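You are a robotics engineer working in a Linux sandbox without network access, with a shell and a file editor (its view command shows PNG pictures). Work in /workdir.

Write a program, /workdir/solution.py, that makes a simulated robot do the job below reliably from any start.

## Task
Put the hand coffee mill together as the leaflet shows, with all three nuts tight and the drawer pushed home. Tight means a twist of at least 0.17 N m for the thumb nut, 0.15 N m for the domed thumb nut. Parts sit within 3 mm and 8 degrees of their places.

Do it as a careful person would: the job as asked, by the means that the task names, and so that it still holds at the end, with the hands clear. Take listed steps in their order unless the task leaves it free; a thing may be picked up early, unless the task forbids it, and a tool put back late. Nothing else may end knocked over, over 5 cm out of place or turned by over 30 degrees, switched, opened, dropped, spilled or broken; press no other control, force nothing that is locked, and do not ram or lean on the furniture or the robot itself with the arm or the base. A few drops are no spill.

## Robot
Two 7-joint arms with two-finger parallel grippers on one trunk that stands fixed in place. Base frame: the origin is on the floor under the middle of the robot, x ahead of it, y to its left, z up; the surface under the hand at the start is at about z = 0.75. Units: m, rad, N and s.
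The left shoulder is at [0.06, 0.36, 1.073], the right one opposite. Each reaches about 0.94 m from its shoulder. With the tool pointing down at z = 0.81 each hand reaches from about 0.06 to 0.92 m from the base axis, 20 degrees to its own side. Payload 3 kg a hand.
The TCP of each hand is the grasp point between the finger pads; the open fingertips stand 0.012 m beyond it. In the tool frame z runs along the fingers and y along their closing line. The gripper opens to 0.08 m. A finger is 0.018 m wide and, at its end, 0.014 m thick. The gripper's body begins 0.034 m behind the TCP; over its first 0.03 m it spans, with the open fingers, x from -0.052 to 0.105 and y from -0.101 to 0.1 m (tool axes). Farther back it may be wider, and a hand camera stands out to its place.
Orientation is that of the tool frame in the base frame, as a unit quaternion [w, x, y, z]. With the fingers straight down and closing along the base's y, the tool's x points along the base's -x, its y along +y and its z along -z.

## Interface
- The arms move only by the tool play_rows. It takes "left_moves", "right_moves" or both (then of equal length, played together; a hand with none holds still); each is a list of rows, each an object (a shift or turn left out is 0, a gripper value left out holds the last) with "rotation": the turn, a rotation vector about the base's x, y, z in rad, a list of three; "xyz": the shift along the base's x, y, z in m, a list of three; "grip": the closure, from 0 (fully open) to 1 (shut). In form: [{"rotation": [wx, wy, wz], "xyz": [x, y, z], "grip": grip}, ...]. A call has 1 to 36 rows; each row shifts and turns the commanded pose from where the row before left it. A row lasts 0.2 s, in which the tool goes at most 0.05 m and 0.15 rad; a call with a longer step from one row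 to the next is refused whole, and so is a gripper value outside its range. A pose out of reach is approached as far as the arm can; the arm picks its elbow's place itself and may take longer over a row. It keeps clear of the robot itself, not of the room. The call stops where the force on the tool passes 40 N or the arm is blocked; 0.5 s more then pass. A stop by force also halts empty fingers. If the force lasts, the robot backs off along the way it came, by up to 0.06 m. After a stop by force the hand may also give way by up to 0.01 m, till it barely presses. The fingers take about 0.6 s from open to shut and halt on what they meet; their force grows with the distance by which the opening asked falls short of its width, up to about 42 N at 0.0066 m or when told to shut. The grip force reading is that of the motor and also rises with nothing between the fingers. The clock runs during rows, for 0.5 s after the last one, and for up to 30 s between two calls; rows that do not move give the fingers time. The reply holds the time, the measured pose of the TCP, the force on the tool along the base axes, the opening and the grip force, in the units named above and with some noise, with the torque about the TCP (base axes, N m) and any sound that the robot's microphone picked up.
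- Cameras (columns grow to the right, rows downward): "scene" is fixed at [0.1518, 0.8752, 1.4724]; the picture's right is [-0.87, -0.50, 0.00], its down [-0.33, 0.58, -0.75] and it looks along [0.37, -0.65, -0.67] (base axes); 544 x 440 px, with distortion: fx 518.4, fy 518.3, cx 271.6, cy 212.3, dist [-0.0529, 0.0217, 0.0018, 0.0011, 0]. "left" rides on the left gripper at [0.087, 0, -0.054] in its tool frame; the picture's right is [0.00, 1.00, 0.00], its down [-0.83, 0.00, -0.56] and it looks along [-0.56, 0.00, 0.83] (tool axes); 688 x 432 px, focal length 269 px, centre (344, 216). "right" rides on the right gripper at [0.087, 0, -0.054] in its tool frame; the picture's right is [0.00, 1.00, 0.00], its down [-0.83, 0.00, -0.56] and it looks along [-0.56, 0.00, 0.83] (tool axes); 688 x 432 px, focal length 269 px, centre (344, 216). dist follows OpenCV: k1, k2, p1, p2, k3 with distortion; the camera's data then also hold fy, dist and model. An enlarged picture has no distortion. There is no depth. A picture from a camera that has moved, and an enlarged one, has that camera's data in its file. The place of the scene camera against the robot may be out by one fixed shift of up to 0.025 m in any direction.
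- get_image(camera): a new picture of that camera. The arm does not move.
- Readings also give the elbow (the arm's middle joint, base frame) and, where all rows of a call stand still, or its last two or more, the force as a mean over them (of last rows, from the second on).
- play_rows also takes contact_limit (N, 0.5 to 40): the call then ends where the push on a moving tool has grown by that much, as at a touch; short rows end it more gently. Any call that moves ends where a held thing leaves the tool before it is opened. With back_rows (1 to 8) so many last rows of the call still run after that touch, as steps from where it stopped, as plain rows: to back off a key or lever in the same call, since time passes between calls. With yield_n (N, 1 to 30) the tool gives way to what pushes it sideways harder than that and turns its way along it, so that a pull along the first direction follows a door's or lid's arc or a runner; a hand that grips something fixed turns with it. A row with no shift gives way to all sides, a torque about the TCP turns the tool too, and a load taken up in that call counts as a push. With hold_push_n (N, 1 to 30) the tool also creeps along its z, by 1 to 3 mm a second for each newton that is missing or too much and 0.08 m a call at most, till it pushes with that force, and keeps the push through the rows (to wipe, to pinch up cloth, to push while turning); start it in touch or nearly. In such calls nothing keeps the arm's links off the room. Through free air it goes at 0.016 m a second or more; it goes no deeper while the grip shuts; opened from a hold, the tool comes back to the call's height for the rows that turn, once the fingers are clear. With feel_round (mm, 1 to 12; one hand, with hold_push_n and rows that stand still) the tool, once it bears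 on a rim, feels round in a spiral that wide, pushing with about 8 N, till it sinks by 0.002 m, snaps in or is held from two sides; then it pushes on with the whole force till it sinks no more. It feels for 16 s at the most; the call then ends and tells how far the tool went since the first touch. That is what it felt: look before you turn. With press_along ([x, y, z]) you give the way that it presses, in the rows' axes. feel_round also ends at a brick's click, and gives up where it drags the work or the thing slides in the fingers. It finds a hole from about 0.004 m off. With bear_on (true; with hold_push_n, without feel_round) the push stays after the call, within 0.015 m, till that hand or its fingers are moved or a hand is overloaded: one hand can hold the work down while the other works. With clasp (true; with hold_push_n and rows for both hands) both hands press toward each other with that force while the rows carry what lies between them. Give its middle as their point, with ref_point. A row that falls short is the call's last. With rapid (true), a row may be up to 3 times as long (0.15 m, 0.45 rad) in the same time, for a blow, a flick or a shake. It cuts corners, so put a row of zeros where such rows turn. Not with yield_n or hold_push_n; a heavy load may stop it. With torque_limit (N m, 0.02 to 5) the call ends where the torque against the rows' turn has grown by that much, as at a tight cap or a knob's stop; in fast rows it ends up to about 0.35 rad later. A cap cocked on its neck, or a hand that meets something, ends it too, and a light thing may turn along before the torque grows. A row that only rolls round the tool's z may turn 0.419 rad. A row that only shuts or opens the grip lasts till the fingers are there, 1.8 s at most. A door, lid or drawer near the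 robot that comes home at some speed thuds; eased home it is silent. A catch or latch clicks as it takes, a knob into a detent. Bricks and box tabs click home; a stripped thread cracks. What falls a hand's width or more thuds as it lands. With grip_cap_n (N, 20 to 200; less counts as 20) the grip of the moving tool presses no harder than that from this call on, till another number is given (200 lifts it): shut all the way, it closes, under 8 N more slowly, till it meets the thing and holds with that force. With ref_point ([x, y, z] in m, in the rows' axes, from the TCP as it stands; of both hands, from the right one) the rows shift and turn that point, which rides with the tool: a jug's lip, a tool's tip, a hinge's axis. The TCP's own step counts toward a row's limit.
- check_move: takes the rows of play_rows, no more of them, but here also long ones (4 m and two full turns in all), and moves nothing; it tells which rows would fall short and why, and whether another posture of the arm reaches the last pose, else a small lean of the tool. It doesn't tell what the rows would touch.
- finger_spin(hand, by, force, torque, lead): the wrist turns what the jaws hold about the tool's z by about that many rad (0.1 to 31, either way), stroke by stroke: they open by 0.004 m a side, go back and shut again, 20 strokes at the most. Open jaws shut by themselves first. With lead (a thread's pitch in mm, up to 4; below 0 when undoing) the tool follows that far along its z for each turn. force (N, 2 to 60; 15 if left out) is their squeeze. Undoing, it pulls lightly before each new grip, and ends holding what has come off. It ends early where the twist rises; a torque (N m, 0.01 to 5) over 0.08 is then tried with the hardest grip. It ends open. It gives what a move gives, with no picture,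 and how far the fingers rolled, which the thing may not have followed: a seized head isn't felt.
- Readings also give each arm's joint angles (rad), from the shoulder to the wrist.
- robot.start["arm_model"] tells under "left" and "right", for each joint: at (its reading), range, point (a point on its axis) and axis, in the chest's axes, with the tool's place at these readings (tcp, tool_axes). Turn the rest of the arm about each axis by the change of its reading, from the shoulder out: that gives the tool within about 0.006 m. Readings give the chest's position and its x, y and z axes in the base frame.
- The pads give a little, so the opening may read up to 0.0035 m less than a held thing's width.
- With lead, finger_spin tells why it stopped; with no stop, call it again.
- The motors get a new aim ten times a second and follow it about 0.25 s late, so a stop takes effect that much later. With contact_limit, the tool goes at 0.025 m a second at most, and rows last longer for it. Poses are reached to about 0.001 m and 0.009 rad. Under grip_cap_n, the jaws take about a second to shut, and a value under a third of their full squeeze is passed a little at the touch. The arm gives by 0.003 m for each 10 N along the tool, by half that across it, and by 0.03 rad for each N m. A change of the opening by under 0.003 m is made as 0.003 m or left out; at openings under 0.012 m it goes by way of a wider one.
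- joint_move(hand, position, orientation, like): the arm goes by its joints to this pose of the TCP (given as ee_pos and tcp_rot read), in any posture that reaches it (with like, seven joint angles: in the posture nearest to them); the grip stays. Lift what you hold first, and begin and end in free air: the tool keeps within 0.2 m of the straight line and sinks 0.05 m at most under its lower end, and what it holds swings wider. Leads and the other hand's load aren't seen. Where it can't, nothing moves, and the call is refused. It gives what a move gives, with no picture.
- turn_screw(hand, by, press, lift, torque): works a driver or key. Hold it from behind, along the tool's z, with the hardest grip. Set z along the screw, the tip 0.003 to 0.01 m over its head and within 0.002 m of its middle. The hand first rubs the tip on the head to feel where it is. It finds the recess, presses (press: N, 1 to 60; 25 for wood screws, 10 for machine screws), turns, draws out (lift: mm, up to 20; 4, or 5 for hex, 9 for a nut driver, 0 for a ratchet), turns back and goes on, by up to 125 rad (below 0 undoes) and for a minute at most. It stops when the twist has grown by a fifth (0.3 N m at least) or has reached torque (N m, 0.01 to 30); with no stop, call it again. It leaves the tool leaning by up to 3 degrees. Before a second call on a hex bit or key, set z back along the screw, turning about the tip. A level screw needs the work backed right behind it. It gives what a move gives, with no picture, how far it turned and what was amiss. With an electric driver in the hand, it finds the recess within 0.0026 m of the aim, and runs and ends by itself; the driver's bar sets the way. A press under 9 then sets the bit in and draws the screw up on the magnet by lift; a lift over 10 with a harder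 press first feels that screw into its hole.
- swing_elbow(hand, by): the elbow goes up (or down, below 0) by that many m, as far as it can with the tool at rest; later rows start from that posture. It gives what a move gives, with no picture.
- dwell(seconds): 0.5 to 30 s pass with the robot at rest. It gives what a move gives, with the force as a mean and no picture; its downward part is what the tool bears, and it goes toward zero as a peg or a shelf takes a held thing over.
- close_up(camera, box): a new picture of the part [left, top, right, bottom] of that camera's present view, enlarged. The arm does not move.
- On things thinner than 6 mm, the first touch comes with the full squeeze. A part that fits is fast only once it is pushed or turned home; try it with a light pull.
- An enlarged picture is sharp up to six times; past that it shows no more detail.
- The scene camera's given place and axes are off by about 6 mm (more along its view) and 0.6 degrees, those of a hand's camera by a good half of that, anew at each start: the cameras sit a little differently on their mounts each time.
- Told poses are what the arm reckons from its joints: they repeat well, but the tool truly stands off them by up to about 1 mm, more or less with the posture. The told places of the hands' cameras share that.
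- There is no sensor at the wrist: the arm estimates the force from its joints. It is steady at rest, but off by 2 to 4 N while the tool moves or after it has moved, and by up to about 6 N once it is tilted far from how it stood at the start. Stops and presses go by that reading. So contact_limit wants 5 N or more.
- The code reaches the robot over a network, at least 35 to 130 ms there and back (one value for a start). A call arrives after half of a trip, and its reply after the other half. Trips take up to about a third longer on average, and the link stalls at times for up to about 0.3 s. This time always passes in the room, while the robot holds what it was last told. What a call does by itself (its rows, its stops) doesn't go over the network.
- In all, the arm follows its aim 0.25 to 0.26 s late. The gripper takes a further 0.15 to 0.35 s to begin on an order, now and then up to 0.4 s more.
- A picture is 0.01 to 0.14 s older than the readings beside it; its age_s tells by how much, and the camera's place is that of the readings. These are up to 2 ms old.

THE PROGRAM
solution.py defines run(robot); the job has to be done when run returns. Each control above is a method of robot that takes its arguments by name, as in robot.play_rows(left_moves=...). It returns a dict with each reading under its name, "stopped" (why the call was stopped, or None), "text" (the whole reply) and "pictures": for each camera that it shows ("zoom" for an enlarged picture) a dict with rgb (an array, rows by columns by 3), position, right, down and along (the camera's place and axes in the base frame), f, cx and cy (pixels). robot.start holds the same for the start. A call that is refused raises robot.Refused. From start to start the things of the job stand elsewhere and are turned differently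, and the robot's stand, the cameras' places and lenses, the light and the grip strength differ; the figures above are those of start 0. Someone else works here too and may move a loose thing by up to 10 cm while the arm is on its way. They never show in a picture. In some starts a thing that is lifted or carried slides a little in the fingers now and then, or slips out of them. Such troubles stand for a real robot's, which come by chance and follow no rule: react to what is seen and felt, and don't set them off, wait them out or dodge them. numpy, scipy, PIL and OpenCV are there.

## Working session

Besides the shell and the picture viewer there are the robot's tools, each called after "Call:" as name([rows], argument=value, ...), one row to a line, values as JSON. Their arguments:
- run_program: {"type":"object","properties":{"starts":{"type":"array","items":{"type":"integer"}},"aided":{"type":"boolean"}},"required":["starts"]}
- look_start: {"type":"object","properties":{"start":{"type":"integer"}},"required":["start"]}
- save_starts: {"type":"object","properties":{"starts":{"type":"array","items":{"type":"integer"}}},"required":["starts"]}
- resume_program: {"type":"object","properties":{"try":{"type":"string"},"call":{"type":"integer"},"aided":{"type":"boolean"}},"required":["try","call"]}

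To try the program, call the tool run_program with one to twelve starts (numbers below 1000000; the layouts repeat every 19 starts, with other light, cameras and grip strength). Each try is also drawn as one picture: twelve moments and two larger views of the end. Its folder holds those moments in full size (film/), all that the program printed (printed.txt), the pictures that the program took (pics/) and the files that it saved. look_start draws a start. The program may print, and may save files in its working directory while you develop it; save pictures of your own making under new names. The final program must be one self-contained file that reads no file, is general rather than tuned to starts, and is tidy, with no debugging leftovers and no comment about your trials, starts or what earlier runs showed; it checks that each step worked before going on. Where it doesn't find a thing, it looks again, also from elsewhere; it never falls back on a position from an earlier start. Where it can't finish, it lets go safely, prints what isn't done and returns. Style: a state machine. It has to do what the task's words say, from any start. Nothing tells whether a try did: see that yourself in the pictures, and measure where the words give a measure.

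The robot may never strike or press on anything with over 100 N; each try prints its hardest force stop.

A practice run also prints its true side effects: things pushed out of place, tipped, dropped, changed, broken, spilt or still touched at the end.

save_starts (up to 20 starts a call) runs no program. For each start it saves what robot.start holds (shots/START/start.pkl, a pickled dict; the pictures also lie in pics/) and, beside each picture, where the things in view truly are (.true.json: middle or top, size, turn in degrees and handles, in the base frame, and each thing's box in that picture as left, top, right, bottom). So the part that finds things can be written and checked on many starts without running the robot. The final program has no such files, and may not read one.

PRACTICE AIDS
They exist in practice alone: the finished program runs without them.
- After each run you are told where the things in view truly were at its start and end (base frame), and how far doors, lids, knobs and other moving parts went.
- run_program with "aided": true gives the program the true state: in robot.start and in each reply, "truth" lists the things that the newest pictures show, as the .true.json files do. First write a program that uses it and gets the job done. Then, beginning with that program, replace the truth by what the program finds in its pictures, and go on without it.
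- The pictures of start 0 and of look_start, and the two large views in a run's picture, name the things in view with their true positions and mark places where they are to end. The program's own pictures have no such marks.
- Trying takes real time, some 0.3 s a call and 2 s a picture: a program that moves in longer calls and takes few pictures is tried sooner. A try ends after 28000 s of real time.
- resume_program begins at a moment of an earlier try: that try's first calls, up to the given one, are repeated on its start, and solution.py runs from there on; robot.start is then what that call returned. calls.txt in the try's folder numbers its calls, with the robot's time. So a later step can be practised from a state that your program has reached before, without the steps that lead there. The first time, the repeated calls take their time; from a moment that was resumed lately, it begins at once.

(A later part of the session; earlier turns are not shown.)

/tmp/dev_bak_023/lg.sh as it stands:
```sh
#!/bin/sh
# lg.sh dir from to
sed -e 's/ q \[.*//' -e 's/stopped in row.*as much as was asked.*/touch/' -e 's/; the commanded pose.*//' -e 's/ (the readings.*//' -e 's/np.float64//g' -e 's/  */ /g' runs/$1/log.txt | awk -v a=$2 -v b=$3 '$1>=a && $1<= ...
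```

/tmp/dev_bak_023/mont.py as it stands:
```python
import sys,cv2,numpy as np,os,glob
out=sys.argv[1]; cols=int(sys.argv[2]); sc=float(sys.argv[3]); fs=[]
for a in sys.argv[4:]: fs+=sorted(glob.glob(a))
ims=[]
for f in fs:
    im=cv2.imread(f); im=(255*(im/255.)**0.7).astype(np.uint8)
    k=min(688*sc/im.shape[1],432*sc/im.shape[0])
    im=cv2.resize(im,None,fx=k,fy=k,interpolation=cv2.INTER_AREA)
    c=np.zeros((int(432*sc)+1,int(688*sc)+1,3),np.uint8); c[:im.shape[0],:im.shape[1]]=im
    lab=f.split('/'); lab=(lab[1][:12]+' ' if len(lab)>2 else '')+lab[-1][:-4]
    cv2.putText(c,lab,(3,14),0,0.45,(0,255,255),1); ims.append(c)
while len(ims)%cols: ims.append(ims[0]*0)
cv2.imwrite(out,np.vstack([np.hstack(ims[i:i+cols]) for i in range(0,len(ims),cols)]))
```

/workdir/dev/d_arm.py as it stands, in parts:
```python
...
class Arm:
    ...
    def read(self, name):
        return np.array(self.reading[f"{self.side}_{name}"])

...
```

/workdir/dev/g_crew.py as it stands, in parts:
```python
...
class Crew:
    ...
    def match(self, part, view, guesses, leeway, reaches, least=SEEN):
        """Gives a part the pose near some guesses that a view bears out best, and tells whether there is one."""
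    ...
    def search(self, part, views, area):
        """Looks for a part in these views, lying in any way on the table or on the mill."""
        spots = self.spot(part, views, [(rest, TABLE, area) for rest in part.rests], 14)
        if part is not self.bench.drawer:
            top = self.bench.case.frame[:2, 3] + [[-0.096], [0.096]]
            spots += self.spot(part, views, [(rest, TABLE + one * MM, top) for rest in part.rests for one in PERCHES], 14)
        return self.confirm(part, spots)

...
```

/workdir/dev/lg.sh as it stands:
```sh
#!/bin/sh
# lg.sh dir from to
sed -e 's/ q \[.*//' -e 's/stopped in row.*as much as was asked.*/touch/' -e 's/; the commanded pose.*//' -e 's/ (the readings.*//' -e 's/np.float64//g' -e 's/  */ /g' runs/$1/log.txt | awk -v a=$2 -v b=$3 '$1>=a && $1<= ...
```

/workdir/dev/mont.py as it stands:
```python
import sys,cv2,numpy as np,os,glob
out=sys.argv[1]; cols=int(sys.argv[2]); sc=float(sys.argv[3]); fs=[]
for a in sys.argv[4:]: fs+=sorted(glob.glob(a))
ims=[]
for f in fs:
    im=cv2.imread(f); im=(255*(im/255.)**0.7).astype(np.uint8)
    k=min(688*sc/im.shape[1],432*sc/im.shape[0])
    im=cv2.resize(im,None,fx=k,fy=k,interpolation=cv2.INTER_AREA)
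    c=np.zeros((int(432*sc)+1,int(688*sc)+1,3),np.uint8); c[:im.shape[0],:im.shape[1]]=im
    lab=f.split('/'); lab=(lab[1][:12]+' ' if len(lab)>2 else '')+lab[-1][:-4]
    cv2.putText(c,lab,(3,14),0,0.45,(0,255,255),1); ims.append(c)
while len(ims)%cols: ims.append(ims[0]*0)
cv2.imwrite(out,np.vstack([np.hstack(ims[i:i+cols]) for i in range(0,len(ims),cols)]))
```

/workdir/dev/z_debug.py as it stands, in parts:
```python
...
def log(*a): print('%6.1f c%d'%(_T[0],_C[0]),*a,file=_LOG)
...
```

```bash
cd /workdir; sh dev/lg.sh 038_start98 0 2000 150 | awk '/PUSH drawer/{f=1} f' | head -40
```

```text
1006.4 c602 PUSH drawer
1008.2 c604 fit d170 sight_case case met 0.87 d [-1.1 1.2 -0.2] [-0. 0.1 0.4] [646.1 263.8 750.0] y-55.0 t0.1
1008.2 c605 fit d171 match drawer met 0.67 d [ 0.5 0.3 -0.8] [ 0.6 -0.7 -0.1] rel [0.0 -110.0 12.0] y-0.1 t0.9
1013.6 c607 feel short 0.4 F [-1.9, -2.7, -1.6] side [-0.3 -0.1 -0.9]
1016.8 c610 fit d172 sight_case case met 0.88 d [ 0.9 -0.4 0.1] [ 0. 0. -0.1] [647.0 263.4 750.0] y-55.1 t0.0
1016.8 c611 fit d173 match drawer met 0.65 d [-1.9 -0.8 -0.5] [-0.9 1.1 0.1] rel [-0.4 -66.2 12.3] y0.1 t1.5
1022.2 c613 feel short 2.0 F [-6.2, -6.2, -1.5] side [-2.1 -0.5 -1.2]
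1025.2 c616 fit d174 sight_case case met 0.87 d [ 0.7 0.6 -0.2] [ 0. 0. -0.] [647.7 264.0 749.9] y-55.1 t0.0
1025.2 c617 fit d175 match drawer met 0.65 d [-1.9 -0.9 -0.2] [-1. 1.2 0.1] rel [-0.4 -66.3 12.6] y0.1 t1.5
1030.8 c619 feel short 1.7 F [-4.6, -3.7, -0.8] side [-1.2 -1.2 -0.9]
1033.9 c622 fit d176 sight_case case met 0.88 d [3.7 2.3 0. ] [-0. 0. -0.3] [651.3 266.3 749.9] y-55.3 t0.0
1033.9 c623 fit d177 match drawer met 0.69 d [-1.9 -0.8 -0.1] [-1. 1.2 0.1] rel [-0.4 -66.2 12.7] y0.1 t1.5
1033.9 c623 SETBACK the drawer does not go home
1033.9 c623 RECOVER drawer
1033.9 c623 PLAN drawer
1033.9 c623 PUSH drawer
1035.3 c625 fit d178 sight_case case met 0.86 d [0.2 0.3 0.2] [0. 0. 0.] [651.5 266.7 750.1] y-55.3 t0.0
1035.3 c626 fit d179 match drawer met 0.66 d [-0. -0. -0.4] [-0.2 0.3 0.1] rel [-0.4 -66.2 12.3] y0.1 t1.9
1040.7 c628 feel short 1.1 F [-1.3, -1.5, -1.1] side [-1.3 -0. -1.1]
1043.7 c631 fit d180 sight_case case met 0.86 d [-0.5 0.4 -0. ] [0. 0. 0.1] [651.0 267.0 750.1] y-55.3 t0.0
1043.7 c632 fit d181 match drawer met 0.64 d [-1.4 -1.2 -0.4] [-0.9 1.2 0. ] rel [0.2 -66.1 12.4] y0.0 t1.5
1049.1 c634 feel short 2.6 F [-7.7, -6.1, 0.1] side [-1.4 -2.5 -1.9]
1052.2 c637 fit d182 sight_case case met 0.85 d [ 0.6 -0.5 0.1] [-0. 0. -0.1] [651.6 266.5 750.2] y-55.4 t0.0
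1052.2 c638 fit d183 match drawer met 0.67 d [-1.9 -1. -0.3] [-0.9 1.1 0.1] rel [-0.3 -66.4 12.5] y0.1 t1.4
1057.7 c640 feel short 2.0 F [-6.4, -4.2, -1.6] side [-2.2 -0.3 -0.8]
1060.8 c643 fit d184 sight_case case met 0.87 d [ 2.9 2.9 -0.3] [ 0. 0. -0.7] [654.5 269.4 749.9] y-56.1 t0.0
1060.8 c644 fit d185 match drawer met 0.66 d [-1.9 -0.9 -0.3] [-1. 1.3 0.1] rel [-0.3 -66.2 12.5] y0.1 t1.6
1060.8 c644 SETBACK the drawer does not go home
1060.8 c644 RECOVER drawer
1060.8 c644 PLAN drawer
1060.8 c644 PUSH drawer
1062.2 c646 fit d186 sight_case case met 0.85 d [0.1 0. 0.1] [0. 0. 0.] [654.6 269.4 749.9] y-56.0 t0.0
1062.2 c647 fit d187 match drawer met 0.64 d [-0.3 0.2 -0.1] [-0.2 0.3 0. ] rel [-0.7 -66.4 12.3] y0.1 t2.0
1067.6 c649 feel short 0.9 F [-3.2, -4.2, -1.1] side [-0.5 -0.9 -1.2]
1070.6 c652 fit d188 sight_case case met 0.86 d [-0.2 0.1 0.1] [ 0. 0. -0.] [654.4 269.5 750.0] y-56.1 t0.0
1070.6 c653 fit d189 match drawer met 0.65 d [-2. -0.9 -0.2] [-1. 1. 0.] rel [-0.4 -66.3 12.6] y0.0 t1.4
1076.0 c655 feel short 2.7 F [-4.3, -4.1, -0.5] side [-2.7 -1. -0.9]
1079.1 c658 fit d190 sight_case case met 0.85 d [ 0.2 0. -0. ] [0. 0. 0.] [654.6 269.5 750.0] y-56.0 t0.0
1079.1 c659 fit d191 match drawer met 0.65 d [-2. -0.8 -0.3] [-0.9 1.1 0.1] rel [-0.5 -66.3 12.5] y0.1 t1.4
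1084.7 c661 feel short 4.9 F [-7.9, -6.1, -1.4] side [-3.9 -3.1 -2.7]
```

```bash
cd /workdir; sh dev/lg.sh 038_start99 0 2000 170 | awk '/GRASP first/{f=1} f' | grep -v -E " fit d|swing_elbow|RECOVER|PLAN" | cut -c1-175 | head -90
```

```text
 258.8 c168 GRASP first thumb nut
 266.9 c172 feel short -0.2 F [-0.2, 0.2, 0.2] side [-0.4 -0. -0.2]
 270.2 c176 grip 23.7 32.3
 271.2 c178 CARRY first thumb nut
 273.2 c179 call play_rows 2.0s stopped in row 7 (left hand): the held thing left the tool
 273.2 c179 travel: the part slipped out of the fingers from [774.1 89.9 789.0] y179.8 t179.9 h-0.00 [0.49, 1.08, -0.2, 1.13, 0.22, 0.96, 0.26] to [724.6 314.5 877.4] y17
 273.2 c179 SETBACK the part slipped out of the fingers
 273.2 c179 FIND first thumb nut
 280.2 c183 spot first thumb nut 0.00 [752.3 233.3 768.1] y-180.0 t180.0 | 0.00 [750.3 209.6 762.6] y-86.3 t90.0 | 0.00 [758.4 240.1 755.2] y-57.1 t53.7 tint [[-0.05, 0.0
 280.2 c183 make_out d049 first thumb nut met 0.38 [747.7 209.7 750.0] y-3.4 t0.2 -> [733.5 211.4 761.8] y-75.4 t101.6
 311.9 c196 spot first thumb nut 0.16 [817.2 116.5 753.8] y-140.9 t53.7 | 0.16 [809.5 125.7 749.8] y-0.0 t0.0 | 0.10 [810.5 125.4 767.6] y-180.0 t180.0 tint [[0.13, -0.6]
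 311.9 c196 spot first thumb nut 0.06 [660.9 244.8 890.0] y-8.4 t90.0 | 0.06 [680.7 274.9 890.3] y171.2 t95.3 | 0.06 [562.1 231.3 857.1] y47.4 t49.6 tint [[0.4, -0.97], [
 330.6 c200 spot first thumb nut 0.14 [810.1 125.7 750.4] y-0.0 t0.0 | 0.09 [815.8 127.4 767.1] y-180.0 t180.0 | 0.06 [821.8 132.3 762.7] y-62.4 t90.0 tint [[0.22, -0.78]
 330.6 c200 make_out d050 first thumb nut met 0.34 [817.2 116.5 753.8] y-140.9 t53.7 -> [815.7 126.8 767.2] y-151.3 t177.4
 355.3 c212 spot first thumb nut 0.20 [810.4 124.4 750.8] y0.0 t0.0 | 0.20 [817.1 117.5 756.0] y-138.4 t53.7 | 0.14 [476.4 470.2 762.5] y-90.2 t90.0 tint [[0.18, -0.54], 
 355.3 c212 spot first thumb nut 0.16 [575.4 242.9 851.6] y-0.2 t3.5 | 0.13 [646.8 355.8 850.3] y0.5 t94.2 | 0.12 [565.4 235.6 852.4] y129.1 t42.4 tint [[0.15, -0.44], [0
 375.3 c216 spot first thumb nut 0.08 [589.5 222.3 864.2] y-71.4 t92.5 | 0.05 [598.1 235.3 855.5] y6.1 t58.0 | 0.04 [584.8 225.6 869.5] y180.0 t177.7 tint [[0.4, -0.42], 
 375.3 c216 make_out d051 first thumb nut met 0.32 [575.4 242.9 851.6] y-0.2 t3.5 -> [589.4 221.8 864.4] y-73.1 t92.6
 384.6 c220 spot first thumb nut 0.04 [437.5 495.4 752.8] y90.2 t70.5 | 0.03 [454.8 461.9 761.5] y96.9 t84.2 | 0.02 [491.1 456.8 750.6] y-0.0 t2.2 tint [[0.04, -0.06], [0
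 384.6 c220 make_out d052 first thumb nut met 0.17 [476.4 470.2 762.5] y-90.2 t90.0 -> [490.8 458.1 751.5] y0.1 t4.3
 392.2 c224 spot first thumb nut 0.08 [658.6 362.2 840.0] y-0.3 t10.2 | 0.04 [658.7 352.2 851.4] y171.8 t96.5 | 0.03 [672.7 364.5 843.8] y-63.9 t54.2 tint [[0.14, -0.21],
 392.2 c224 make_out d053 first thumb nut met 0.31 [646.8 355.8 850.3] y0.5 t94.2 -> [658.6 362.3 840.0] y28.4 t10.7
 392.2 c224 SETBACK the first thumb nut is nowhere to be seen
 392.2 c224 FIND first thumb nut
 416.3 c236 spot first thumb nut 0.15 [810.2 124.0 749.6] y0.0 t0.0 | 0.14 [826.5 102.9 753.2] y87.7 t53.7 | 0.12 [814.6 114.4 754.5] y-157.5 t53.7 tint [[0.13, -0.48], [
 416.3 c236 spot first thumb nut 0.11 [635.2 273.8 866.7] y141.2 t95.5 | 0.11 [708.8 275.5 879.7] y83.1 t59.5 | 0.11 [732.7 312.9 844.9] y89.9 t57.6 tint [[0.26, -0.48], 
 435.0 c240 spot first thumb nut 0.13 [810.3 125.4 750.1] y0.0 t0.0 | 0.05 [800.0 127.8 761.8] y81.0 t90.0 | 0.05 [811.3 125.9 768.5] y-180.0 t180.0 tint [[0.21, -0.71], 
 435.0 c240 make_out d054 first thumb nut met 0.36 [826.5 102.9 753.2] y87.7 t53.7 -> [815.1 127.7 750.1] y1.8 t24.0
 442.6 c244 spot first thumb nut 0.13 [810.3 125.8 749.9] y-0.0 t0.0 | 0.06 [810.4 126.1 767.3] y-180.0 t180.0 | 0.05 [822.1 132.4 762.9] y-61.6 t90.0 tint [[0.2, -0.85],
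 442.6 c244 make_out d055 first thumb nut met 0.35 [810.2 124.0 749.6] y0.0 t0.0 -> [816.4 126.7 766.4] y-166.3 t177.4
 442.6 c244 SETBACK the first thumb nut is nowhere to be seen
 442.6 c244 FIND first thumb nut
 465.6 c256 spot first thumb nut 0.21 [810.6 124.2 751.1] y0.0 t0.0 | 0.18 [819.9 120.7 755.9] y-113.7 t53.7 | 0.16 [826.5 101.2 752.7] y89.5 t53.8 tint [[0.14, -0.49], [
 465.6 c256 spot first thumb nut 0.14 [683.9 255.7 868.8] y-39.5 t98.7 | 0.13 [708.9 332.0 847.9] y-174.1 t95.0 | 0.12 [708.8 331.3 865.1] y177.4 t87.7 tint [[0.51, -1.24
 485.5 c260 spot first thumb nut 0.03 [666.9 245.4 870.1] y-179.9 t175.6 tint [[0.41, -0.54]]
 485.5 c260 make_out d056 first thumb nut met 0.45 [683.9 255.7 868.8] y-39.5 t98.7 -> [662.3 251.0 866.7] y-180.0 t151.4
 493.5 c264 spot first thumb nut 0.03 [686.1 362.7 836.8] y-0.9 t14.4 | 0.03 [690.5 364.5 853.4] y180.0 t179.2 | 0.02 [698.6 368.4 843.5] y-68.1 t81.0 tint [[0.16, -0.21]
 493.5 c264 make_out d057 first thumb nut met 0.26 [708.9 332.0 847.9] y-174.1 t95.0 -> [702.9 345.5 841.5] y-5.4 t28.1
 503.0 c268 spot first thumb nut 0.07 [472.8 598.9 762.3] y-79.1 t99.7 | 0.06 [457.6 553.5 754.6] y92.9 t59.2 | 0.03 [466.1 602.0 753.1] y-0.2 t7.0 tint [[0.33, -0.32], [
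 503.0 c268 make_out d058 first thumb nut met 0.23 [482.7 577.6 755.4] y-89.8 t53.8 -> [468.1 605.6 753.1] y-5.0 t17.6
 503.0 c268 SETBACK the first thumb nut is nowhere to be seen
 503.0 c268 SURVEY first thumb nut
 545.4 c305 spot case 0.22 [659.7 263.4 749.6] y173.6 t0.1 | 0.08 [655.7 226.8 749.7] y83.7 t0.0 | 0.07 [661.8 279.8 749.0] y83.2 t0.0 tint [[0.42, -0.25], [0.39, -0.16]]
 545.4 c305 orient [659.7 263.4 749.6] y-6.4 t0.0 tops [0.45, 0.4] fronts [78, -29, -16, -11]
 571.4 c313 calib left [ 3.48 -2.69 -14.74] [ 0.001 -0.0072 0.002 ] met 0.56 [659.7 263.4 749.9] y-6.4 t0.0
 571.4 c313 orient [659.7 263.4 749.9] y-6.4 t0.0 tops [0.56, 0.49] fronts [86, -8, -17, -20]
 571.4 c313 spot first thumb nut 0.17 [810.4 124.2 751.3] y-0.0 t0.0 | 0.06 [717.1 399.3 749.3] y-0.0 t0.0 | 0.04 [839.0 398.0 749.0] y0.0 t0.0 tint [[0.1, -0.45], [0.13,
 571.4 c313 spot bottle 0.29 [558.7 -244.6 744.8] y4.4 t0.0 | 0.27 [627.8 -168.1 746.3] y6.3 t0.1 | 0.27 [718.7 -248.0 745.9] y-4.2 t0.1 | 0.06 [627.0 -158.6 745.8] y5.1 
 571.4 c313 spot first thumb nut 0.17 [810.4 124.2 751.3] y-0.0 t0.0 | 0.06 [717.1 399.3 749.3] y-0.0 t0.0 | 0.04 [839.0 398.0 749.0] y0.0 t0.0 tint [[0.1, -0.45], [0.13,
 590.9 c317 spot first thumb nut 0.46 [808.7 134.4 754.6] y8.7 t48.9 | 0.11 [812.1 126.7 749.9] y-0.4 t8.0 | 0.10 [815.9 127.8 767.0] y-180.0 t179.1 tint [[0.22, -0.71], 
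 590.9 c317 make_out d059 first thumb nut met 0.67 [810.4 124.2 751.3] y-0.0 t0.0 -> [808.7 134.4 754.6] y8.7 t48.9
 590.9 c317 move left second thumb nut at [724.1 97.6 749.7] y0.0 t0.0 h-0.8>-0.8 lean -0.00>-0.00 to [440.0 380.0 750.0] y0.0 t0.0 cpu 4.9
 590.9 c317 GRASP first thumb nut
 601.3 c321 feel short -0.3 F [0.5, 0.6, 0.4] side [ 0.2 -0.5 -0.2]
 604.7 c325 grip 23.7 32.7
 605.8 c327 CARRY first thumb nut
 610.3 c328 SET_DOWN first thumb nut
 614.2 c333 feel short 2.3 F [-0.7, -0.4, 0.7] side [-0.4 0.2 2.3]
 615.3 c334 grip 33.6 0.1
 616.5 c336 move left crank at [626.7 32.5 749.4] y98.8 t0.1 h-1.4>-1.4 lean -0.00>-0.00 to [566.7 476.7 750.0] y98.8 t0.0 cpu 5.7
 616.5 c336 GRASP first thumb nut
 628.5 c340 feel short -0.9 F [-0.2, -1.2, -1.0] side [-0.8 0.1 -0.9]
 631.7 c344 grip 10.9 31.8
 632.6 c346 CARRY first thumb nut
 637.6 c347 SET_DOWN first thumb nut
 640.9 c352 feel short 1.8 F [-2.0, 0.6, 3.2] side [0. 0.2 1.8]
 642.5 c353 grip 19.8 0.2
 643.6 c355 move left collar at [528.6 220.2 749.2] y0.0 t0.0 h-0.3>-0.8 lean -0.30>-0.30 to [380.0 540.0 750.0] y-30.0 t0.0 cpu 5.5
 643.6 c355 GRASP first thumb nut
 655.1 c359 feel short -0.4 F [-0.5, 0.1, -0.3] side [-0.2 0.3 -0.4]
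 659.1 c363 grip 30.4 31.8
 660.1 c365 CARRY first thumb nut
 663.4 c366 SET_DOWN first thumb nut
 667.1 c371 feel short 1.8 F [-0.1, -0.5, -1.1] side [-0.4 -0.1 1.8]
 668.3 c372 grip 40.6 0.0
 669.4 c374 SETBACK no hand can get at it
 669.4 c374 FIND first thumb nut
 684.7 c379 spot first thumb nut 0.30 [808.4 135.0 754.9] y10.1 t53.7 | 0.13 [810.0 125.6 749.8] y-0.0 t0.0 | 0.12 [821.9 125.9 762.0] y-86.7 t90.0 tint [[0.27, -0.84], [
 684.7 c379 make_out d073 first thumb nut met 0.63 [808.7 134.4 754.6] y8.7 t48.9 -> [807.6 134.0 755.2] y8.7 t49.2
 684.7 c379 SHOVE first thumb nut
 684.7 c379 SETBACK no hand can get at it as it lay
 684.7 c379 FIND first thumb nut
 701.4 c383 spot first thumb nut 0.10 [809.9 125.5 766.8] y180.0 t176.3 | 0.08 [817.8 131.5 753.3] y-53.2 t44.3 | 0.08 [812.4 126.3 748.5] y-0.3 t8.1 tint [[0.22, -0.81],
 701.4 c383 make_out d074 first thumb nut met 0.69 [807.6 134.0 755.2] y8.7 t49.2 -> [808.5 134.2 755.2] y8.8 t48.9
 701.4 c383 SHOVE first thumb nut
 701.4 c383 SETBACK no hand can get at it as it lay
 701.4 c383 FIND first thumb nut
 717.2 c387 spot first thumb nut 0.10 [824.6 129.2 759.9] y-79.4 t84.4 | 0.09 [812.3 126.8 749.9] y-0.6 t10.7 | 0.08 [813.8 127.6 767.8] y180.0 t176.0 tint [[0.27, -0.84]
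 717.2 c387 make_out d075 first thumb nut met 0.66 [808.5 134.2 755.2] y8.8 t48.9 -> [808.8 134.4 754.7] y8.8 t48.8
 717.2 c387 SHOVE first thumb nut
```

```bash
cd /workdir; sh dev/lg.sh 038_start101 0 2000 170 | awk '/GRASP spindle/{f=1} f' | grep -v -E "swing_elbow|RECOVER|PLAN| spot " | grep -v -E "fit d.*met 0.[0-3]" | cut -c1-150 | head -120; python3 dev/mont.py m1.png 3 0.55 'runs/038_start99/d050*' 'runs/038_start99/d059*' runs/038_start98/d177* runs/038_start98/d176*
```

```text
 146.6 c70 GRASP spindle
 154.3 c72 fit d005 match spindle met 0.65 d [ 0.2 0.2 -0. ] [ 0.1 -0.1 -0.3] rel [-138.2 -66.8 -0.4] y171.0 t0.2
 156.9 c74 feel short 0.3 F [1.4, 2.0, 0.2] side [-0.9 -0.4 0.4]
 160.7 c78 grip 9.8 35.3
 161.7 c81 fit d019 match spindle met 0.42 d [ 5. -5.4 1.1] [-1.1 -1. 0.8] rel [-161.9 -9.2 43.2] y179.2 t44.3
 161.7 c81 fit d021 match spindle met 0.49 d [ 1.5 -2.5 1.7] [-1.8 -1.1 0.3] rel [-163.5 -0.4 59.1] y-175.3 t59.2
 161.7 c81 fit d027 match spindle met 0.40 d [-6.6 -1.6 2.8] [ 0.9 0.3 -3. ] rel [-159.9 8.4 118.1] y-157.0 t99.1
 161.7 c81 SETBACK the spindle does not sit in the fingers as it should
 161.7 c81 CARRY spindle
 163.6 c82 SET_DOWN spindle
 163.6 c84 fit d041 match spindle met 0.43 d [ 6.5 -7.4 0.7] [-1.7 -1.4 0.9] rel [-164.1 -6.3 42.8] y179.5 t45.1
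 163.6 c84 fit d043 match spindle met 0.52 d [ 0.5 -2.8 2.7] [-2.3 -1.2 -0.4] rel [-163.5 0.3 60.2] y-175.8 t59.8
 165.7 c85 feel short 21.8 F [-1.8, 0.1, 2.5] side [-0.1 0. 21.8]
 167.0 c86 grip 18.7 0.0
 168.2 c88 fit d050 match spindle met 0.59 d [-1.8 1.4 -0.2] [0.1 0. 0. ] rel [-137.3 -67.9 -0.5] y170.9 t0.0
 168.2 c88 fit d051 match spindle met 0.61 d [-1.6 1.2 -1.2] [0.4 0.1 0.2] rel [-137.4 -67.7 -1.5] y171.1 t0.4
 168.2 c88 move left spindle at [762.5 350.7 748.8] y-0.2 t0.4 h-1.1>-3.0 lean 0.00>-0.01 fit cpu 0.4
 168.2 c88 GRASP spindle
 170.5 c90 fit d052 match spindle met 0.63 d [ 0.2 -0.2 -0.1] [0. 0. 0.] rel [-137.6 -67.4 -1.6] y171.1 t0.4
 173.1 c92 feel short 0.8 F [0.6, -0.4, 1.3] side [-0.3 0. 0.8]
 176.8 c96 grip 9.8 35.1
 177.8 c98 fit d053 match spindle met 0.73 d [1.4 1.2 1. ] [ 0. -0.5 -0. ] rel [-139.0 -68.1 18.8] y171.2 t0.5
 177.8 c98 CARRY spindle
 182.0 c99 SEAT spindle
 182.0 c100 fit d054 match spindle met 0.81 d [ 1.1 0.1 -0.1] [ 0.2 -0.1 0. ] rel [-1.0 0.3 109.5] y59.9 t0.4
 182.0 c101 fit d055 sight_case case met 0.79 d [ 0.3 -0.2 -0.1] [-0. -0. 0.] [637.2 262.8 750.1] y-171.2 t0.0
 187.1 c105 feel short 0.3 F [-0.4, 0.0, 0.3] side [-0.1 -0.4 0.3]
 187.1 c106 fit d056 match spindle met 0.81 d [-0.1 0.8 0.1] [ 0. 0.6 -0. ] rel [0.6 -0.5 71.4] y60.0 t0.9
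 187.1 c107 fit d057 sight_case case met 0.79 d [-0.1 0. -0.2] [-0. -0. 0.] [637.0 262.8 749.9] y-171.2 t0.0
 190.5 c110 feel short 1.1 F [-1.8, 1.0, 2.8] side [0.4 0.3 1.1]
 191.7 c111 grip 19.0 0.0
 193.8 c113 CHECK spindle
 193.8 c114 fit d058 sight_case case met 0.76 d [0.1 0.3 0.3] [-0. 0. -0.1] [637.1 263.1 750.2] y-171.3 t0.0
 193.8 c115 fit d059 match spindle met 0.83 d [0.3 0.1 1. ] [ 0. 0.3 -0. ] rel [-0.3 -0.0 55.1] y60.1 t0.3
 193.8 c115 move left ring burr at [601.0 441.9 750.8] y146.1 t0.1 h1.2>2.0 lean 0.80>0.80 fit cpu 0.3
 193.8 c115 GRASP ring burr
 203.6 c118 fit d060 match ring met 0.77 d [ 0.7 0.9 -0.9] [ 0. -0. 0.4] rel [7.7 -183.0 -0.3] y-42.2 t0.1
 206.4 c120 feel short -0.4 F [-2.4, -1.0, 0.9] side [-0. -0.1 -0.4]
 209.2 c122 grip 45.1 35.4
 210.5 c123 call play_rows 1.3s stopped in row 2 (left hand): the held thing left the tool
 210.5 c123 SETBACK the part slipped out of the fingers
 210.5 c123 FIND ring burr
 216.7 c127 make_out d061 ring burr met 0.75 [601.0 442.8 750.0] y146.5 t0.1 -> [601.5 439.9 750.9] y148.0 t0.5
 216.7 c127 move left ring burr at [601.5 439.9 750.9] y148.0 t0.5 h1.8>-0.6 lean 0.80>0.80 fit cpu 0.5
 216.7 c127 GRASP ring burr
 223.7 c129 fit d062 match ring met 0.72 d [-0.1 1.4 -1. ] [ 0. -0. -0.1] rel [8.2 -181.6 -0.2] y-40.8 t0.4
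 226.5 c131 feel short -0.6 F [-1.6, 1.3, 1.9] side [ 0.1 0.3 -0.6]
 230.7 c135 grip 45.1 35.0
 231.7 c137 fit d063 match ring met 0.76 d [0.2 0.2 0.3] [-0. -0.5 -0. ] rel [7.9 -181.9 19.6] y-40.8 t0.1
 231.7 c137 CARRY ring burr
 234.8 c138 call play_rows 3.1s stopped in row 10 (left hand): the held thing left the tool
 234.8 c138 travel: the part slipped out of the fingers from [601.4 440.4 806.1] y-77.0 t134.2 h1.79 [0.03, 0.61, -0.4, 2.05, 1.22, 1.13, 0.56] to [63
 234.8 c138 SETBACK the part slipped out of the fingers
 234.8 c138 FIND ring burr
 240.5 c142 make_out d064 ring burr met 0.72 [617.8 363.8 750.0] y86.9 t0.1 -> [617.4 351.2 774.1] y65.0 t89.9
 240.5 c142 move left collar at [510.4 359.1 751.1] y0.0 t0.0 h0.0>0.0 lean -0.00>0.00 to [460.0 560.0 750.0] y0.0 t0.0 cpu 3.8
 240.5 c142 GRASP ring burr
 251.5 c144 fit d065 match collar met 0.88 d [ 0.2 -0.1 -0.3] [0. 0. 0.] rel [110.5 -114.0 0.6] y171.3 t0.0
 254.2 c146 feel short 0.1 F [-0.6, 0.7, 1.6] side [ 0.1 -0.6 0.1]
 258.4 c150 grip 30.7 34.9
 259.4 c152 fit d066 match collar met 0.89 d [-0.5 -0.4 0.4] [0.1 0.2 0. ] rel [110.3 -114.0 21.0] y171.3 t0.2
 259.4 c152 CARRY ring burr
 262.0 c153 SET_DOWN ring burr
 262.0 c154 fit d067 match collar met 0.86 d [ 0. -0.1 -0.4] [ 0.1 0.2 -0. ] [459.5 559.9 763.4] y-0.1 t0.2
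 265.9 c158 feel short 1.7 F [-1.1, 0.7, 5.2] side [ 0.2 -0.5 1.7]
 267.1 c159 grip 40.8 0.1
 268.4 c161 fit d068 match collar met 0.85 d [0. 0.4 0.7] [ 0. 0. -0.] [460.4 559.8 750.7] y0.0 t0.0
 268.4 c161 move left second thumb nut at [426.9 375.4 751.3] y0.0 t0.0 h-1.6>-1.6 lean 0.00>-0.00 to [400.0 -60.0 750.0] y0.0 t0.0 cpu 3.8
 268.4 c161 GRASP ring burr
 275.6 c163 fit d069 match second met 0.81 d [-0. -0.5 -0.2] [0. 0. 0.] [426.9 374.9 751.1] y0.0 t0.0
 278.3 c165 feel short -0.2 F [-1.4, 0.6, 0.2] side [-0.4 -0.2 -0.2]
 281.9 c169 grip 23.5 34.6
 283.0 c171 fit d070 match second met 0.83 d [0.6 0.4 0.2] [0.5 0.2 0. ] [426.9 374.9 771.5] y0.0 t0.6
 283.0 c171 CARRY ring burr
 285.0 c172 call play_rows 2.0s stopped in row 6 (left hand): the held thing left the tool
 285.0 c172 travel: the part slipped out of the fingers from [426.3 374.9 789.6] y90.4 t179.9 h-1.56 [0.01, 0.2, -0.04, 2.8, 0.04, 0.14, -1.64] to [39
 285.0 c172 SETBACK the part slipped out of the fingers
 285.0 c172 FIND ring burr
 293.3 c176 make_out d071 second thumb nut met 0.14 [418.5 234.3 750.1] y0.1 t0.8 -> [418.9 231.6 751.3] y13.7 t9.1
 305.6 c182 make_out d072 second thumb nut met 0.59 [397.1 317.7 750.2] y-0.0 t0.0 -> [396.5 319.0 770.5] y-165.7 t179.7
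 305.6 c182 move left first thumb nut at [592.3 108.7 750.6] y0.0 t0.0 h-1.0>-1.0 lean 0.00>-0.00 to [440.0 -80.0 750.0] y0.0 t0.0 cpu 4.2
 305.6 c182 GRASP ring burr
 314.9 c184 fit d073 match first met 0.83 d [ 0.1 -0.3 -0. ] [0. 0. 0.] rel [67.6 146.1 0.3] y171.3 t0.1
 317.6 c186 feel short -0.8 F [0.0, -0.1, 2.0] side [-0.5 -0.9 -0.7]
 321.5 c190 grip 23.5 35.2
 322.5 c192 fit d074 match first met 0.82 d [0.6 0.6 1. ] [ 0.3 0.5 -0. ] rel [67.5 145.6 20.2] y171.4 t0.7
 322.5 c192 CARRY ring burr
 325.8 c193 SET_DOWN ring burr
 325.8 c194 fit d075 match first met 0.85 d [-0.5 -0.8 -0.9] [-0.1 0.1 0. ] [439.7 -80.6 764.3] y-0.3 t0.5
 329.9 c198 feel short 1.7 F [-0.5, -1.3, 1.8] side [ 0.7 -0.8 1.7]
 331.4 c199 grip 33.6 0.1
 332.6 c201 fit d076 match first met 0.84 d [0.7 0.5 0.8] [ 0. 0. -0.] [441.2 -80.4 750.8] y0.1 t0.0
 332.6 c201 SETBACK no hand can get at it
 332.6 c201 SURVEY ring burr
 381.1 c237 orient [637.2 263.6 750.2] y-171.2 t0.0 tops [0.67, 0.58] fronts [70, -26, -7, -37]
 408.3 c246 calib left [-0.13 -1.73 -1.78] [-0.0039 -0.008 0.0029] met 0.71 [637.2 263.4 749.4] y-171.2 t0.1
 408.3 c246 orient [637.2 263.4 749.4] y-171.2 t0.1 tops [0.71, 0.61] fronts [112, -15, -7, -7]
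 408.3 c246 FIND ring burr
 478.6 c262 make_out d077 ring burr met 0.21 [246.6 -118.8 769.5] y43.8 t61.5 -> [213.8 -130.2 780.2] y-66.9 t114.6
 498.5 c266 make_out d078 ring burr met 0.28 [246.2 -102.8 769.3] y-44.7 t61.5 -> [244.1 -82.9 776.8] y-47.7 t74.2
 518.5 c270 make_out d079 ring burr met 0.30 [247.8 110.4 769.8] y0.3 t59.3 -> [236.0 105.8 770.6] y94.8 t84.2
 518.5 c270 SETBACK the ring burr is nowhere to be seen
 518.5 c270 FIND ring burr
 588.3 c286 make_out d080 ring burr met 0.18 [611.4 -225.0 773.2] y-82.0 t90.0 -> [613.9 -236.7 770.1] y-81.0 t90.4
 588.3 c286 SETBACK the ring burr is nowhere to be seen
 588.3 c286 FIND ring burr
 665.6 c303 make_out d081 ring burr met 0.27 [217.7 130.8 785.6] y-54.1 t121.3 -> [252.1 155.1 771.8] y90.3 t86.9
 687.6 c307 make_out d082 ring burr met 0.75 [617.0 351.0 773.3] y64.8 t90.0 -> [617.4 350.9 773.7] y-115.0 t90.0
 687.6 c307 SHOVE ring burr
 713.5 c309 feel short -0.6 F [-3.1, 0.5, 2.4] side [-0.5 -0.1 -0.6]
 716.2 c310 feel short 0.3 F [0.1, 1.7, 3.9] side [ 0.3 -0.4 1.7]
 717.4 c311 SETBACK no hand can get at it as it lay
 717.4 c311 FIND ring burr
 724.3 c315 make_out d083 ring burr met 0.69 [567.4 350.9 773.7] y-115.0 t90.0 -> [588.6 352.6 773.4] y90.5 t90.0
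 724.3 c315 move left second thumb nut at [396.5 319.0 770.5] y-165.7 t179.7 h1.8>1.8 lean 0.30>0.32 to [419.9 440.1 768.2] y-165.7 t179.1 cpu 4.1
 724.3 c315 GRASP ring burr
 738.9 c317 fit d084 match second met 0.70 d [ 0.2 0.1 -2.4] [0.2 0.4 0. ] [396.7 319.0 768.0] y-165.7 t179.4
 741.5 c319 feel short -0.4 F [-1.1, -0.5, 1.4] side [-0.1 -0.5 -0.4]
 745.4 c323 grip 23.8 34.9
 746.4 c325 fit d085 match second met 0.70 d [1.4 0.2 0.9] [ 0.1 -0.5 -0. ] [397.9 319.3 788.6] y-165.7 t179.4
```

View /workdir/m1.png

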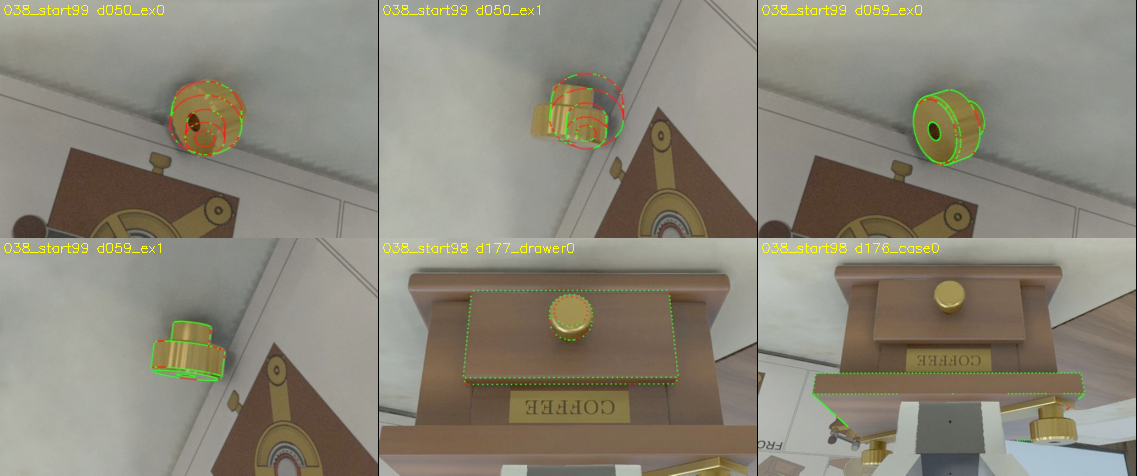

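```bash
cd /workdir; sh dev/lg.sh 038_start101 746 2000 170 | grep -E "move|SETBACK|make_out|SHOVE|feel" | grep -v "feel short -\?0" | cut -c1-165 | head -40; ls runs/038_start101/st*; ls runs/038_start99/st*; cat dev/t23.py; sed -n 268,290p dev/f_plan.py
```

```text
 752.7 c331 feel short 1.4 F [-1.3, 0.3, 1.5] side [-0.2 -0.5 1.4]
 761.6 c337 make_out d087 second thumb nut met 0.63 [419.8 439.7 768.2] y-165.4 t179.1 -> [419.7 439.6 768.3] y180.0 t179.7
 761.6 c337 move left second thumb nut at [419.7 439.6 768.3] y180.0 t179.7 h1.6>1.6 lean 0.00>0.04 to [540.0 480.4 768.4] y-180.0 t177.7 cpu 4.1
 784.1 c353 feel short 1.0 F [-2.5, 1.0, 3.7] side [-0.2 -0.7 1. ]
 792.3 c359 make_out d091 second thumb nut met 0.62 [539.5 480.2 768.5] y-179.6 t177.7 -> [539.7 480.0 768.0] y-165.3 t179.6
 817.1 c367 make_out d092 second thumb nut met 0.68 [539.7 480.7 749.4] y0.0 t0.0 -> [539.8 480.0 768.0] y180.0 t179.7
 817.1 c367 move left second thumb nut at [539.8 480.0 768.0] y180.0 t179.7 h1.6>0.5 lean 0.00>0.04 to [460.3 340.2 768.5] y120.0 t177.6 cpu 4.2
 848.5 c389 make_out d096 second thumb nut met 0.70 [460.0 340.7 768.5] y120.1 t177.3 -> [459.4 341.2 768.5] y120.1 t179.5
 848.5 c389 move left second thumb nut at [459.4 341.2 768.5] y120.1 t179.5 h0.5>0.5 lean -0.00>0.04 to [540.2 480.2 768.4] y120.1 t178.0 cpu 3.8
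 869.9 c405 feel short 1.5 F [0.1, 1.1, 2.7] side [-0.2 -0.5 1.5]
 877.2 c411 make_out d100 second thumb nut met 0.67 [540.3 479.9 768.4] y120.0 t178.0 -> [539.5 480.0 768.7] y-180.0 t179.7
 877.2 c411 move left second thumb nut at [539.5 480.0 768.7] y-180.0 t179.7 h1.6>0.5 lean 0.00>0.04 to [460.3 340.2 768.5] y120.0 t177.7 cpu 3.7
 899.9 c426 feel short 1.2 F [-0.1, 0.5, 1.3] side [-0.5 0.3 1.2]
 907.5 c432 make_out d104 second thumb nut met 0.55 [459.9 340.4 768.4] y120.1 t177.8 -> [458.9 340.2 768.6] y118.7 t177.1
 907.5 c432 move left second thumb nut at [458.9 340.2 768.6] y118.7 t177.1 h0.5>0.5 lean 0.00>0.04 to [479.9 440.3 768.4] y118.8 t177.8 cpu 3.8
 929.3 c448 feel short 1.1 F [-0.2, 1.6, 2.6] side [-0.2 -0.2 1.1]
 937.1 c454 make_out d108 second thumb nut met 0.61 [479.0 439.9 768.4] y118.9 t177.8 -> [479.1 439.9 768.7] y-179.6 t179.4
 937.1 c454 move left second thumb nut at [479.1 439.9 768.7] y-179.6 t179.4 h1.6>1.6 lean 0.00>0.04 to [580.0 480.5 768.6] y-179.6 t177.1 cpu 3.6
 959.8 c470 feel short 1.2 F [-1.4, -0.6, 4.3] side [ 0.2 -0.7 1.2]
 967.5 c476 make_out d112 second thumb nut met 0.58 [580.6 479.5 768.5] y-179.6 t177.5 -> [579.6 478.7 768.1] y166.0 t179.2
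 991.2 c484 make_out d113 second thumb nut met 0.67 [579.9 479.3 749.5] y0.0 t0.0 -> [579.4 478.6 768.3] y-180.0 t179.8
 991.2 c484 move left second thumb nut at [579.4 478.6 768.3] y-180.0 t179.8 h1.6>1.6 lean -0.00>0.04 to [480.0 440.3 768.4] y-180.0 t177.9 cpu 3.8
1013.7 c500 feel short 1.2 F [0.3, 0.7, 5.1] side [ 0.3 -0.5 1.2]
1021.4 c506 make_out d117 second thumb nut met 0.60 [480.1 440.7 768.4] y-180.0 t178.0 -> [479.9 440.3 768.7] y179.7 t179.6
1047.3 c515 make_out d118 second thumb nut met 0.36 [613.5 648.9 755.5] y124.9 t53.8 -> [616.0 648.8 752.9] y120.2 t59.6
1055.1 c519 make_out d119 second thumb nut met 0.61 [477.8 436.5 762.3] y-88.4 t90.0 -> [479.8 440.0 768.4] y165.7 t179.4
1055.1 c519 move left second thumb nut at [479.8 440.0 768.4] y165.7 t179.4 h1.3>1.3 lean -0.00>0.04 to [580.0 480.4 768.5] y165.7 t177.4 cpu 4.0
1078.1 c535 feel short 1.1 F [0.1, 0.0, 3.5] side [0.5 0. 1.1]
runs/038_start101/st051.pk
runs/038_start101/st070.pk
runs/038_start101/st088.pk
runs/038_start101/st115.pk
runs/038_start101/st123.pk
runs/038_start101/st127.pk
runs/038_start101/st138.pk
runs/038_start101/st142.pk
runs/038_start101/st161.pk
runs/038_start101/st172.pk
runs/038_start101/st182.pk
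runs/038_start101/st201.pk
runs/038_start101/st246.pk
runs/038_start101/st270.pk
runs/038_start101/st286.pk
runs/038_start101/st307.pk
runs/038_start101/st311.pk
runs/038_start101/st315.pk
runs/038_start101/st333.pk
runs/038_start101/st337.pk
runs/038_start101/st355.pk
runs/038_start101/st367.pk
runs/038_start101/st385.pk
runs/038_start101/st389.pk
runs/038_start101/st407.pk
runs/038_start101/st411.pk
runs/038_start101/st428.pk
runs/038_start101/st432.pk
runs/038_start101/st450.pk
runs/038_start101/st454.pk
runs/038_start101/st472.pk
runs/038_start101/st484.pk
runs/038_start101/st502.pk
runs/038_start101/st519.pk
runs/038_start101/st537.pk
runs/038_start101/start.pk
runs/038_start99/st051.pk
runs/038_start99/st070.pk
runs/038_start99/st098.pk
runs/038_start99/st128.pk
runs/038_start99/st168.pk
runs/038_start99/st179.pk
runs/038_start99/st224.pk
runs/038_start99/st244.pk
runs/038_start99/st268.pk
runs/038_start99/st317.pk
runs/038_start99/st336.pk
runs/038_start99/st355.pk
runs/038_start99/st374.pk
runs/038_start99/st379.pk
runs/038_start99/st383.pk
runs/038_start99/st387.pk
runs/038_start99/start.pk
__name__='x'; exec(open('/workdir/dev/mock.py').read().replace("t0=time.time(); j.run(); print(","return j,m\n    print("))
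SETBACKS_A_STEP=5; MOVES_A_STEP=9
import io,contextlib
def trial(k,idx,r,seed):
    j,m=dry(k); b=j.bench; part=b.parts[idx]; rng=np.random.default_rng(seed)
    j.surveyed=j.measured=True; b.left.calibrated=b.right.calibrated=True
    b.case.frame=pose((.6,.28,TABLE),yaw=math.radians(-165)); b.case.done=True
    for p in b.parts[1:idx]: p.frame,p.mounted,p.done=b.home(p),True,True
    for p in b.parts[idx+1:]: p.frame,p.known=None,False
    a=rng.uniform(1.6,4.7); part.frame=pose(b.case.frame[:3,3]+rng.uniform(.16,.24)*level(a),yaw=rng.uniform(0,6.3))@part.rests[r].frame
    log=[]; _p=j.plan
    def plan():
        if part.mounted: return State.END
        s=_p()
        if s is State.SHOVE: log.append('shove'); j.move=None
        if s is State.GRASP: log.append('%s%s t%.0f'%(j.move.hold.arm.side[0],'' if j.move.hold.part is part else j.move.hold.part.name,math.degrees(tilt_of(part.frame)))+(' fit' if j.move.fitting else ''))
        return s
    def find():
        if j.move and j.move.hold.part is part:
            R=toppled(part.shape,part.frame[:3,:3],j.move.hold.arm.tool[:3,1])
            if R is not None:
                f=pose(rotation=R); part.frame=shifted(f,[*(part.middle()-part.middle(f))[:2],TABLE-lowest(part.shape,f)])
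        part.known=True; return State.PLAN
    j.plan,j.find=plan,find; j.leave=lambda:State.END
    with contextlib.redirect_stdout(io.StringIO()) as o: t0=time.time(); j.run()
    return ('ok ' if part.mounted else 'FAIL ')+' > '.join(log)+' %.0fs'%(time.time()-t0)+''.join(l for l in o.getvalue().split('\n') if l.startswith(part.name) and 'no hand' not in l)[:90]
for a in sys.argv[1:]:
    idx,r=map(int,a.split(':')); p=mill_parts()[idx]; rest=p.rests[r]
    if 1:
        if r: print(p.name,rest.up.round(2),'|',' || '.join(trial(0,idx,r,s) for s in range(3)),flush=True)
        shape = hold.part.shape
        for spot, swing in product(spots if lean is not None else (), sorted(np.arange(-6, 6) * math.pi / 6, key=abs)):
            poses = []
            for frame in (stance((0, 0, 0), 0, lean) @ inverse(hold.grip), pose(rotation=lying)):
                frame = pose(yaw=heading + swing) @ frame
                poses.append(shifted(frame, [*spot - hold.part.middle(frame)[:2], TABLE - lowest(shape, frame)]))
            poses[0] = shifted(poses[0], Z * max(TABLE - underside(poses[0] @ hold.grip), 0))
            tool = poses[0] @ hold.grip
            if (gap_to_boxes(carry(inverse(poses[0]), cloud), shape.bounds[None]) > AMPLE_ROOM
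                    and self.ease(hold.arm, [tool, shifted(tool, Z * HOVER)], hold.width + TO_LET_GO, cloud)):
                yield poses

    def staged(self, arm, part, suits):
        """A move that puts a part on the table in a pose that suits a test, and as upright as it can."""
        cloud = self.cloud(part)
        holds = sorted(self.holds([arm], part, cloud), key=lambda entry: 0.15 * self.lay_down(entry[0])[0] - entry[1])
        spots = self.free_spots(part.middle(), cloud)
        for hold, _ in holds[:6]:
            for goal, lying in islice(self.set_downs(hold, spots, cloud, heading_of(part.frame @ hold.grip)), 16):
                if suits(lying):
                    return Move(hold, goal, False)
        return None
```

```bash
cd /workdir; cat > dev/t30.py <<'E'
import glob,re,sys
for d in sorted(glob.glob('runs/0[2-9]*_start*')):
    n=int(d[5:8])
    if n<int(sys.argv[1]) or 32<=n<=36: continue
    try: L=open(d+'/log.txt').read().split('\n')
    except: continue
    st=mv=''
    for i,l in enumerate(L):
        m=re.match(r' *[\d.]+ c\d+ ([A-Z_]+) ',l)
        if m: st=m[1]
        if '  move ' in l: mv=re.search(r'move \w+ (.*?) at',l)[1]
        if 'SETBACK' in l and ('slipped' in l or 'slide' in l or 'sit in the fingers' in l or 'turned in' in l):
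            tr=re.search(r'now \[(.*?)\]',L[i-1]); out=''
            for k in L[i+1:]:
                if '  move ' in k and mv in k: out=re.search(r'at (.*? t[\d.]+)',k)[1]+' after %.0fs'%(float(k.split()[0])-float(l.split()[0])); break
            print(d[5:],st,mv,'|',l.split('SETBACK')[1][-22:],'| z',tr[1].split()[2] if tr else '-','->',out)
E
python3 dev/t30.py 24
```

```text
028_start55 GRASP hopper | ped out of the fingers | z - -> [687.9 668.5 750.9] y156.8 t0.1 after 27s
028_start55 FIND hopper | ped out of the fingers | z 833.0 -> [687.9 668.5 750.9] y156.8 t0.1 after 26s
028_start58 CARRY hopper | ped out of the fingers | z 891.2 -> [646.9 454.4 753.7] y69.4 t8.3 after 23s
028_start58 GRASP second thumb nut | ped out of the fingers | z - -> [577.2 429.1 748.6] y-0.0 t0.9 after 22s
028_start58 CARRY second thumb nut | ped out of the fingers | z 869.4 -> [648.2 306.8 748.5] y0.0 t0.0 after 138s
028_start59 CARRY hopper | ped out of the fingers | z 993.7 -> [376.4 364.0 750.7] y81.8 t0.0 after 252s
028_start59 CARRY domed nut | ped out of the fingers | z 845.9 -> [604.1 -12.2 750.0] y0.0 t0.9 after 23s
028_start59 CARRY drawer | ped out of the fingers | z 833.3 -> [445.3 -27.4 749.3] y-61.8 t0.3 after 23s
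028_start63 CARRY domed nut | ped out of the fingers | z 952.1 -> 
031_start88 CARRY ring burr | ped out of the fingers | z 1065.4 -> 
031_start89 SEAT crank | e fingers as it should | z - -> [404.4 207.2 752.1] y-86.8 t0.0 after 172s
038_start101 GRASP spindle | e fingers as it should | z - -> [762.5 350.7 748.8] y-0.2 t0.4 after 6s
038_start101 GRASP ring burr | ped out of the fingers | z - -> [601.5 439.9 750.9] y148.0 t0.5 after 6s
038_start101 CARRY ring burr | ped out of the fingers | z 887.5 -> 
038_start101 CARRY second thumb nut | ped out of the fingers | z 822.5 -> [396.5 319.0 770.5] y-165.7 t179.7 after 439s
038_start94 GRASP spindle | o slide in the fingers | z - -> [499.5 385.9 768.1] y-1.8 t97.6 after 30s
038_start94 CARRY spindle | ped out of the fingers | z 861.3 -> [432.8 439.4 767.9] y-24.7 t97.6 after 33s
038_start95 CARRY first thumb nut | ped out of the fingers | z 843.9 -> [743.8 116.0 750.6] y-0.0 t0.1 after 31s
038_start99 CARRY first thumb nut | ped out of the fingers | z 901.3 -> 
```

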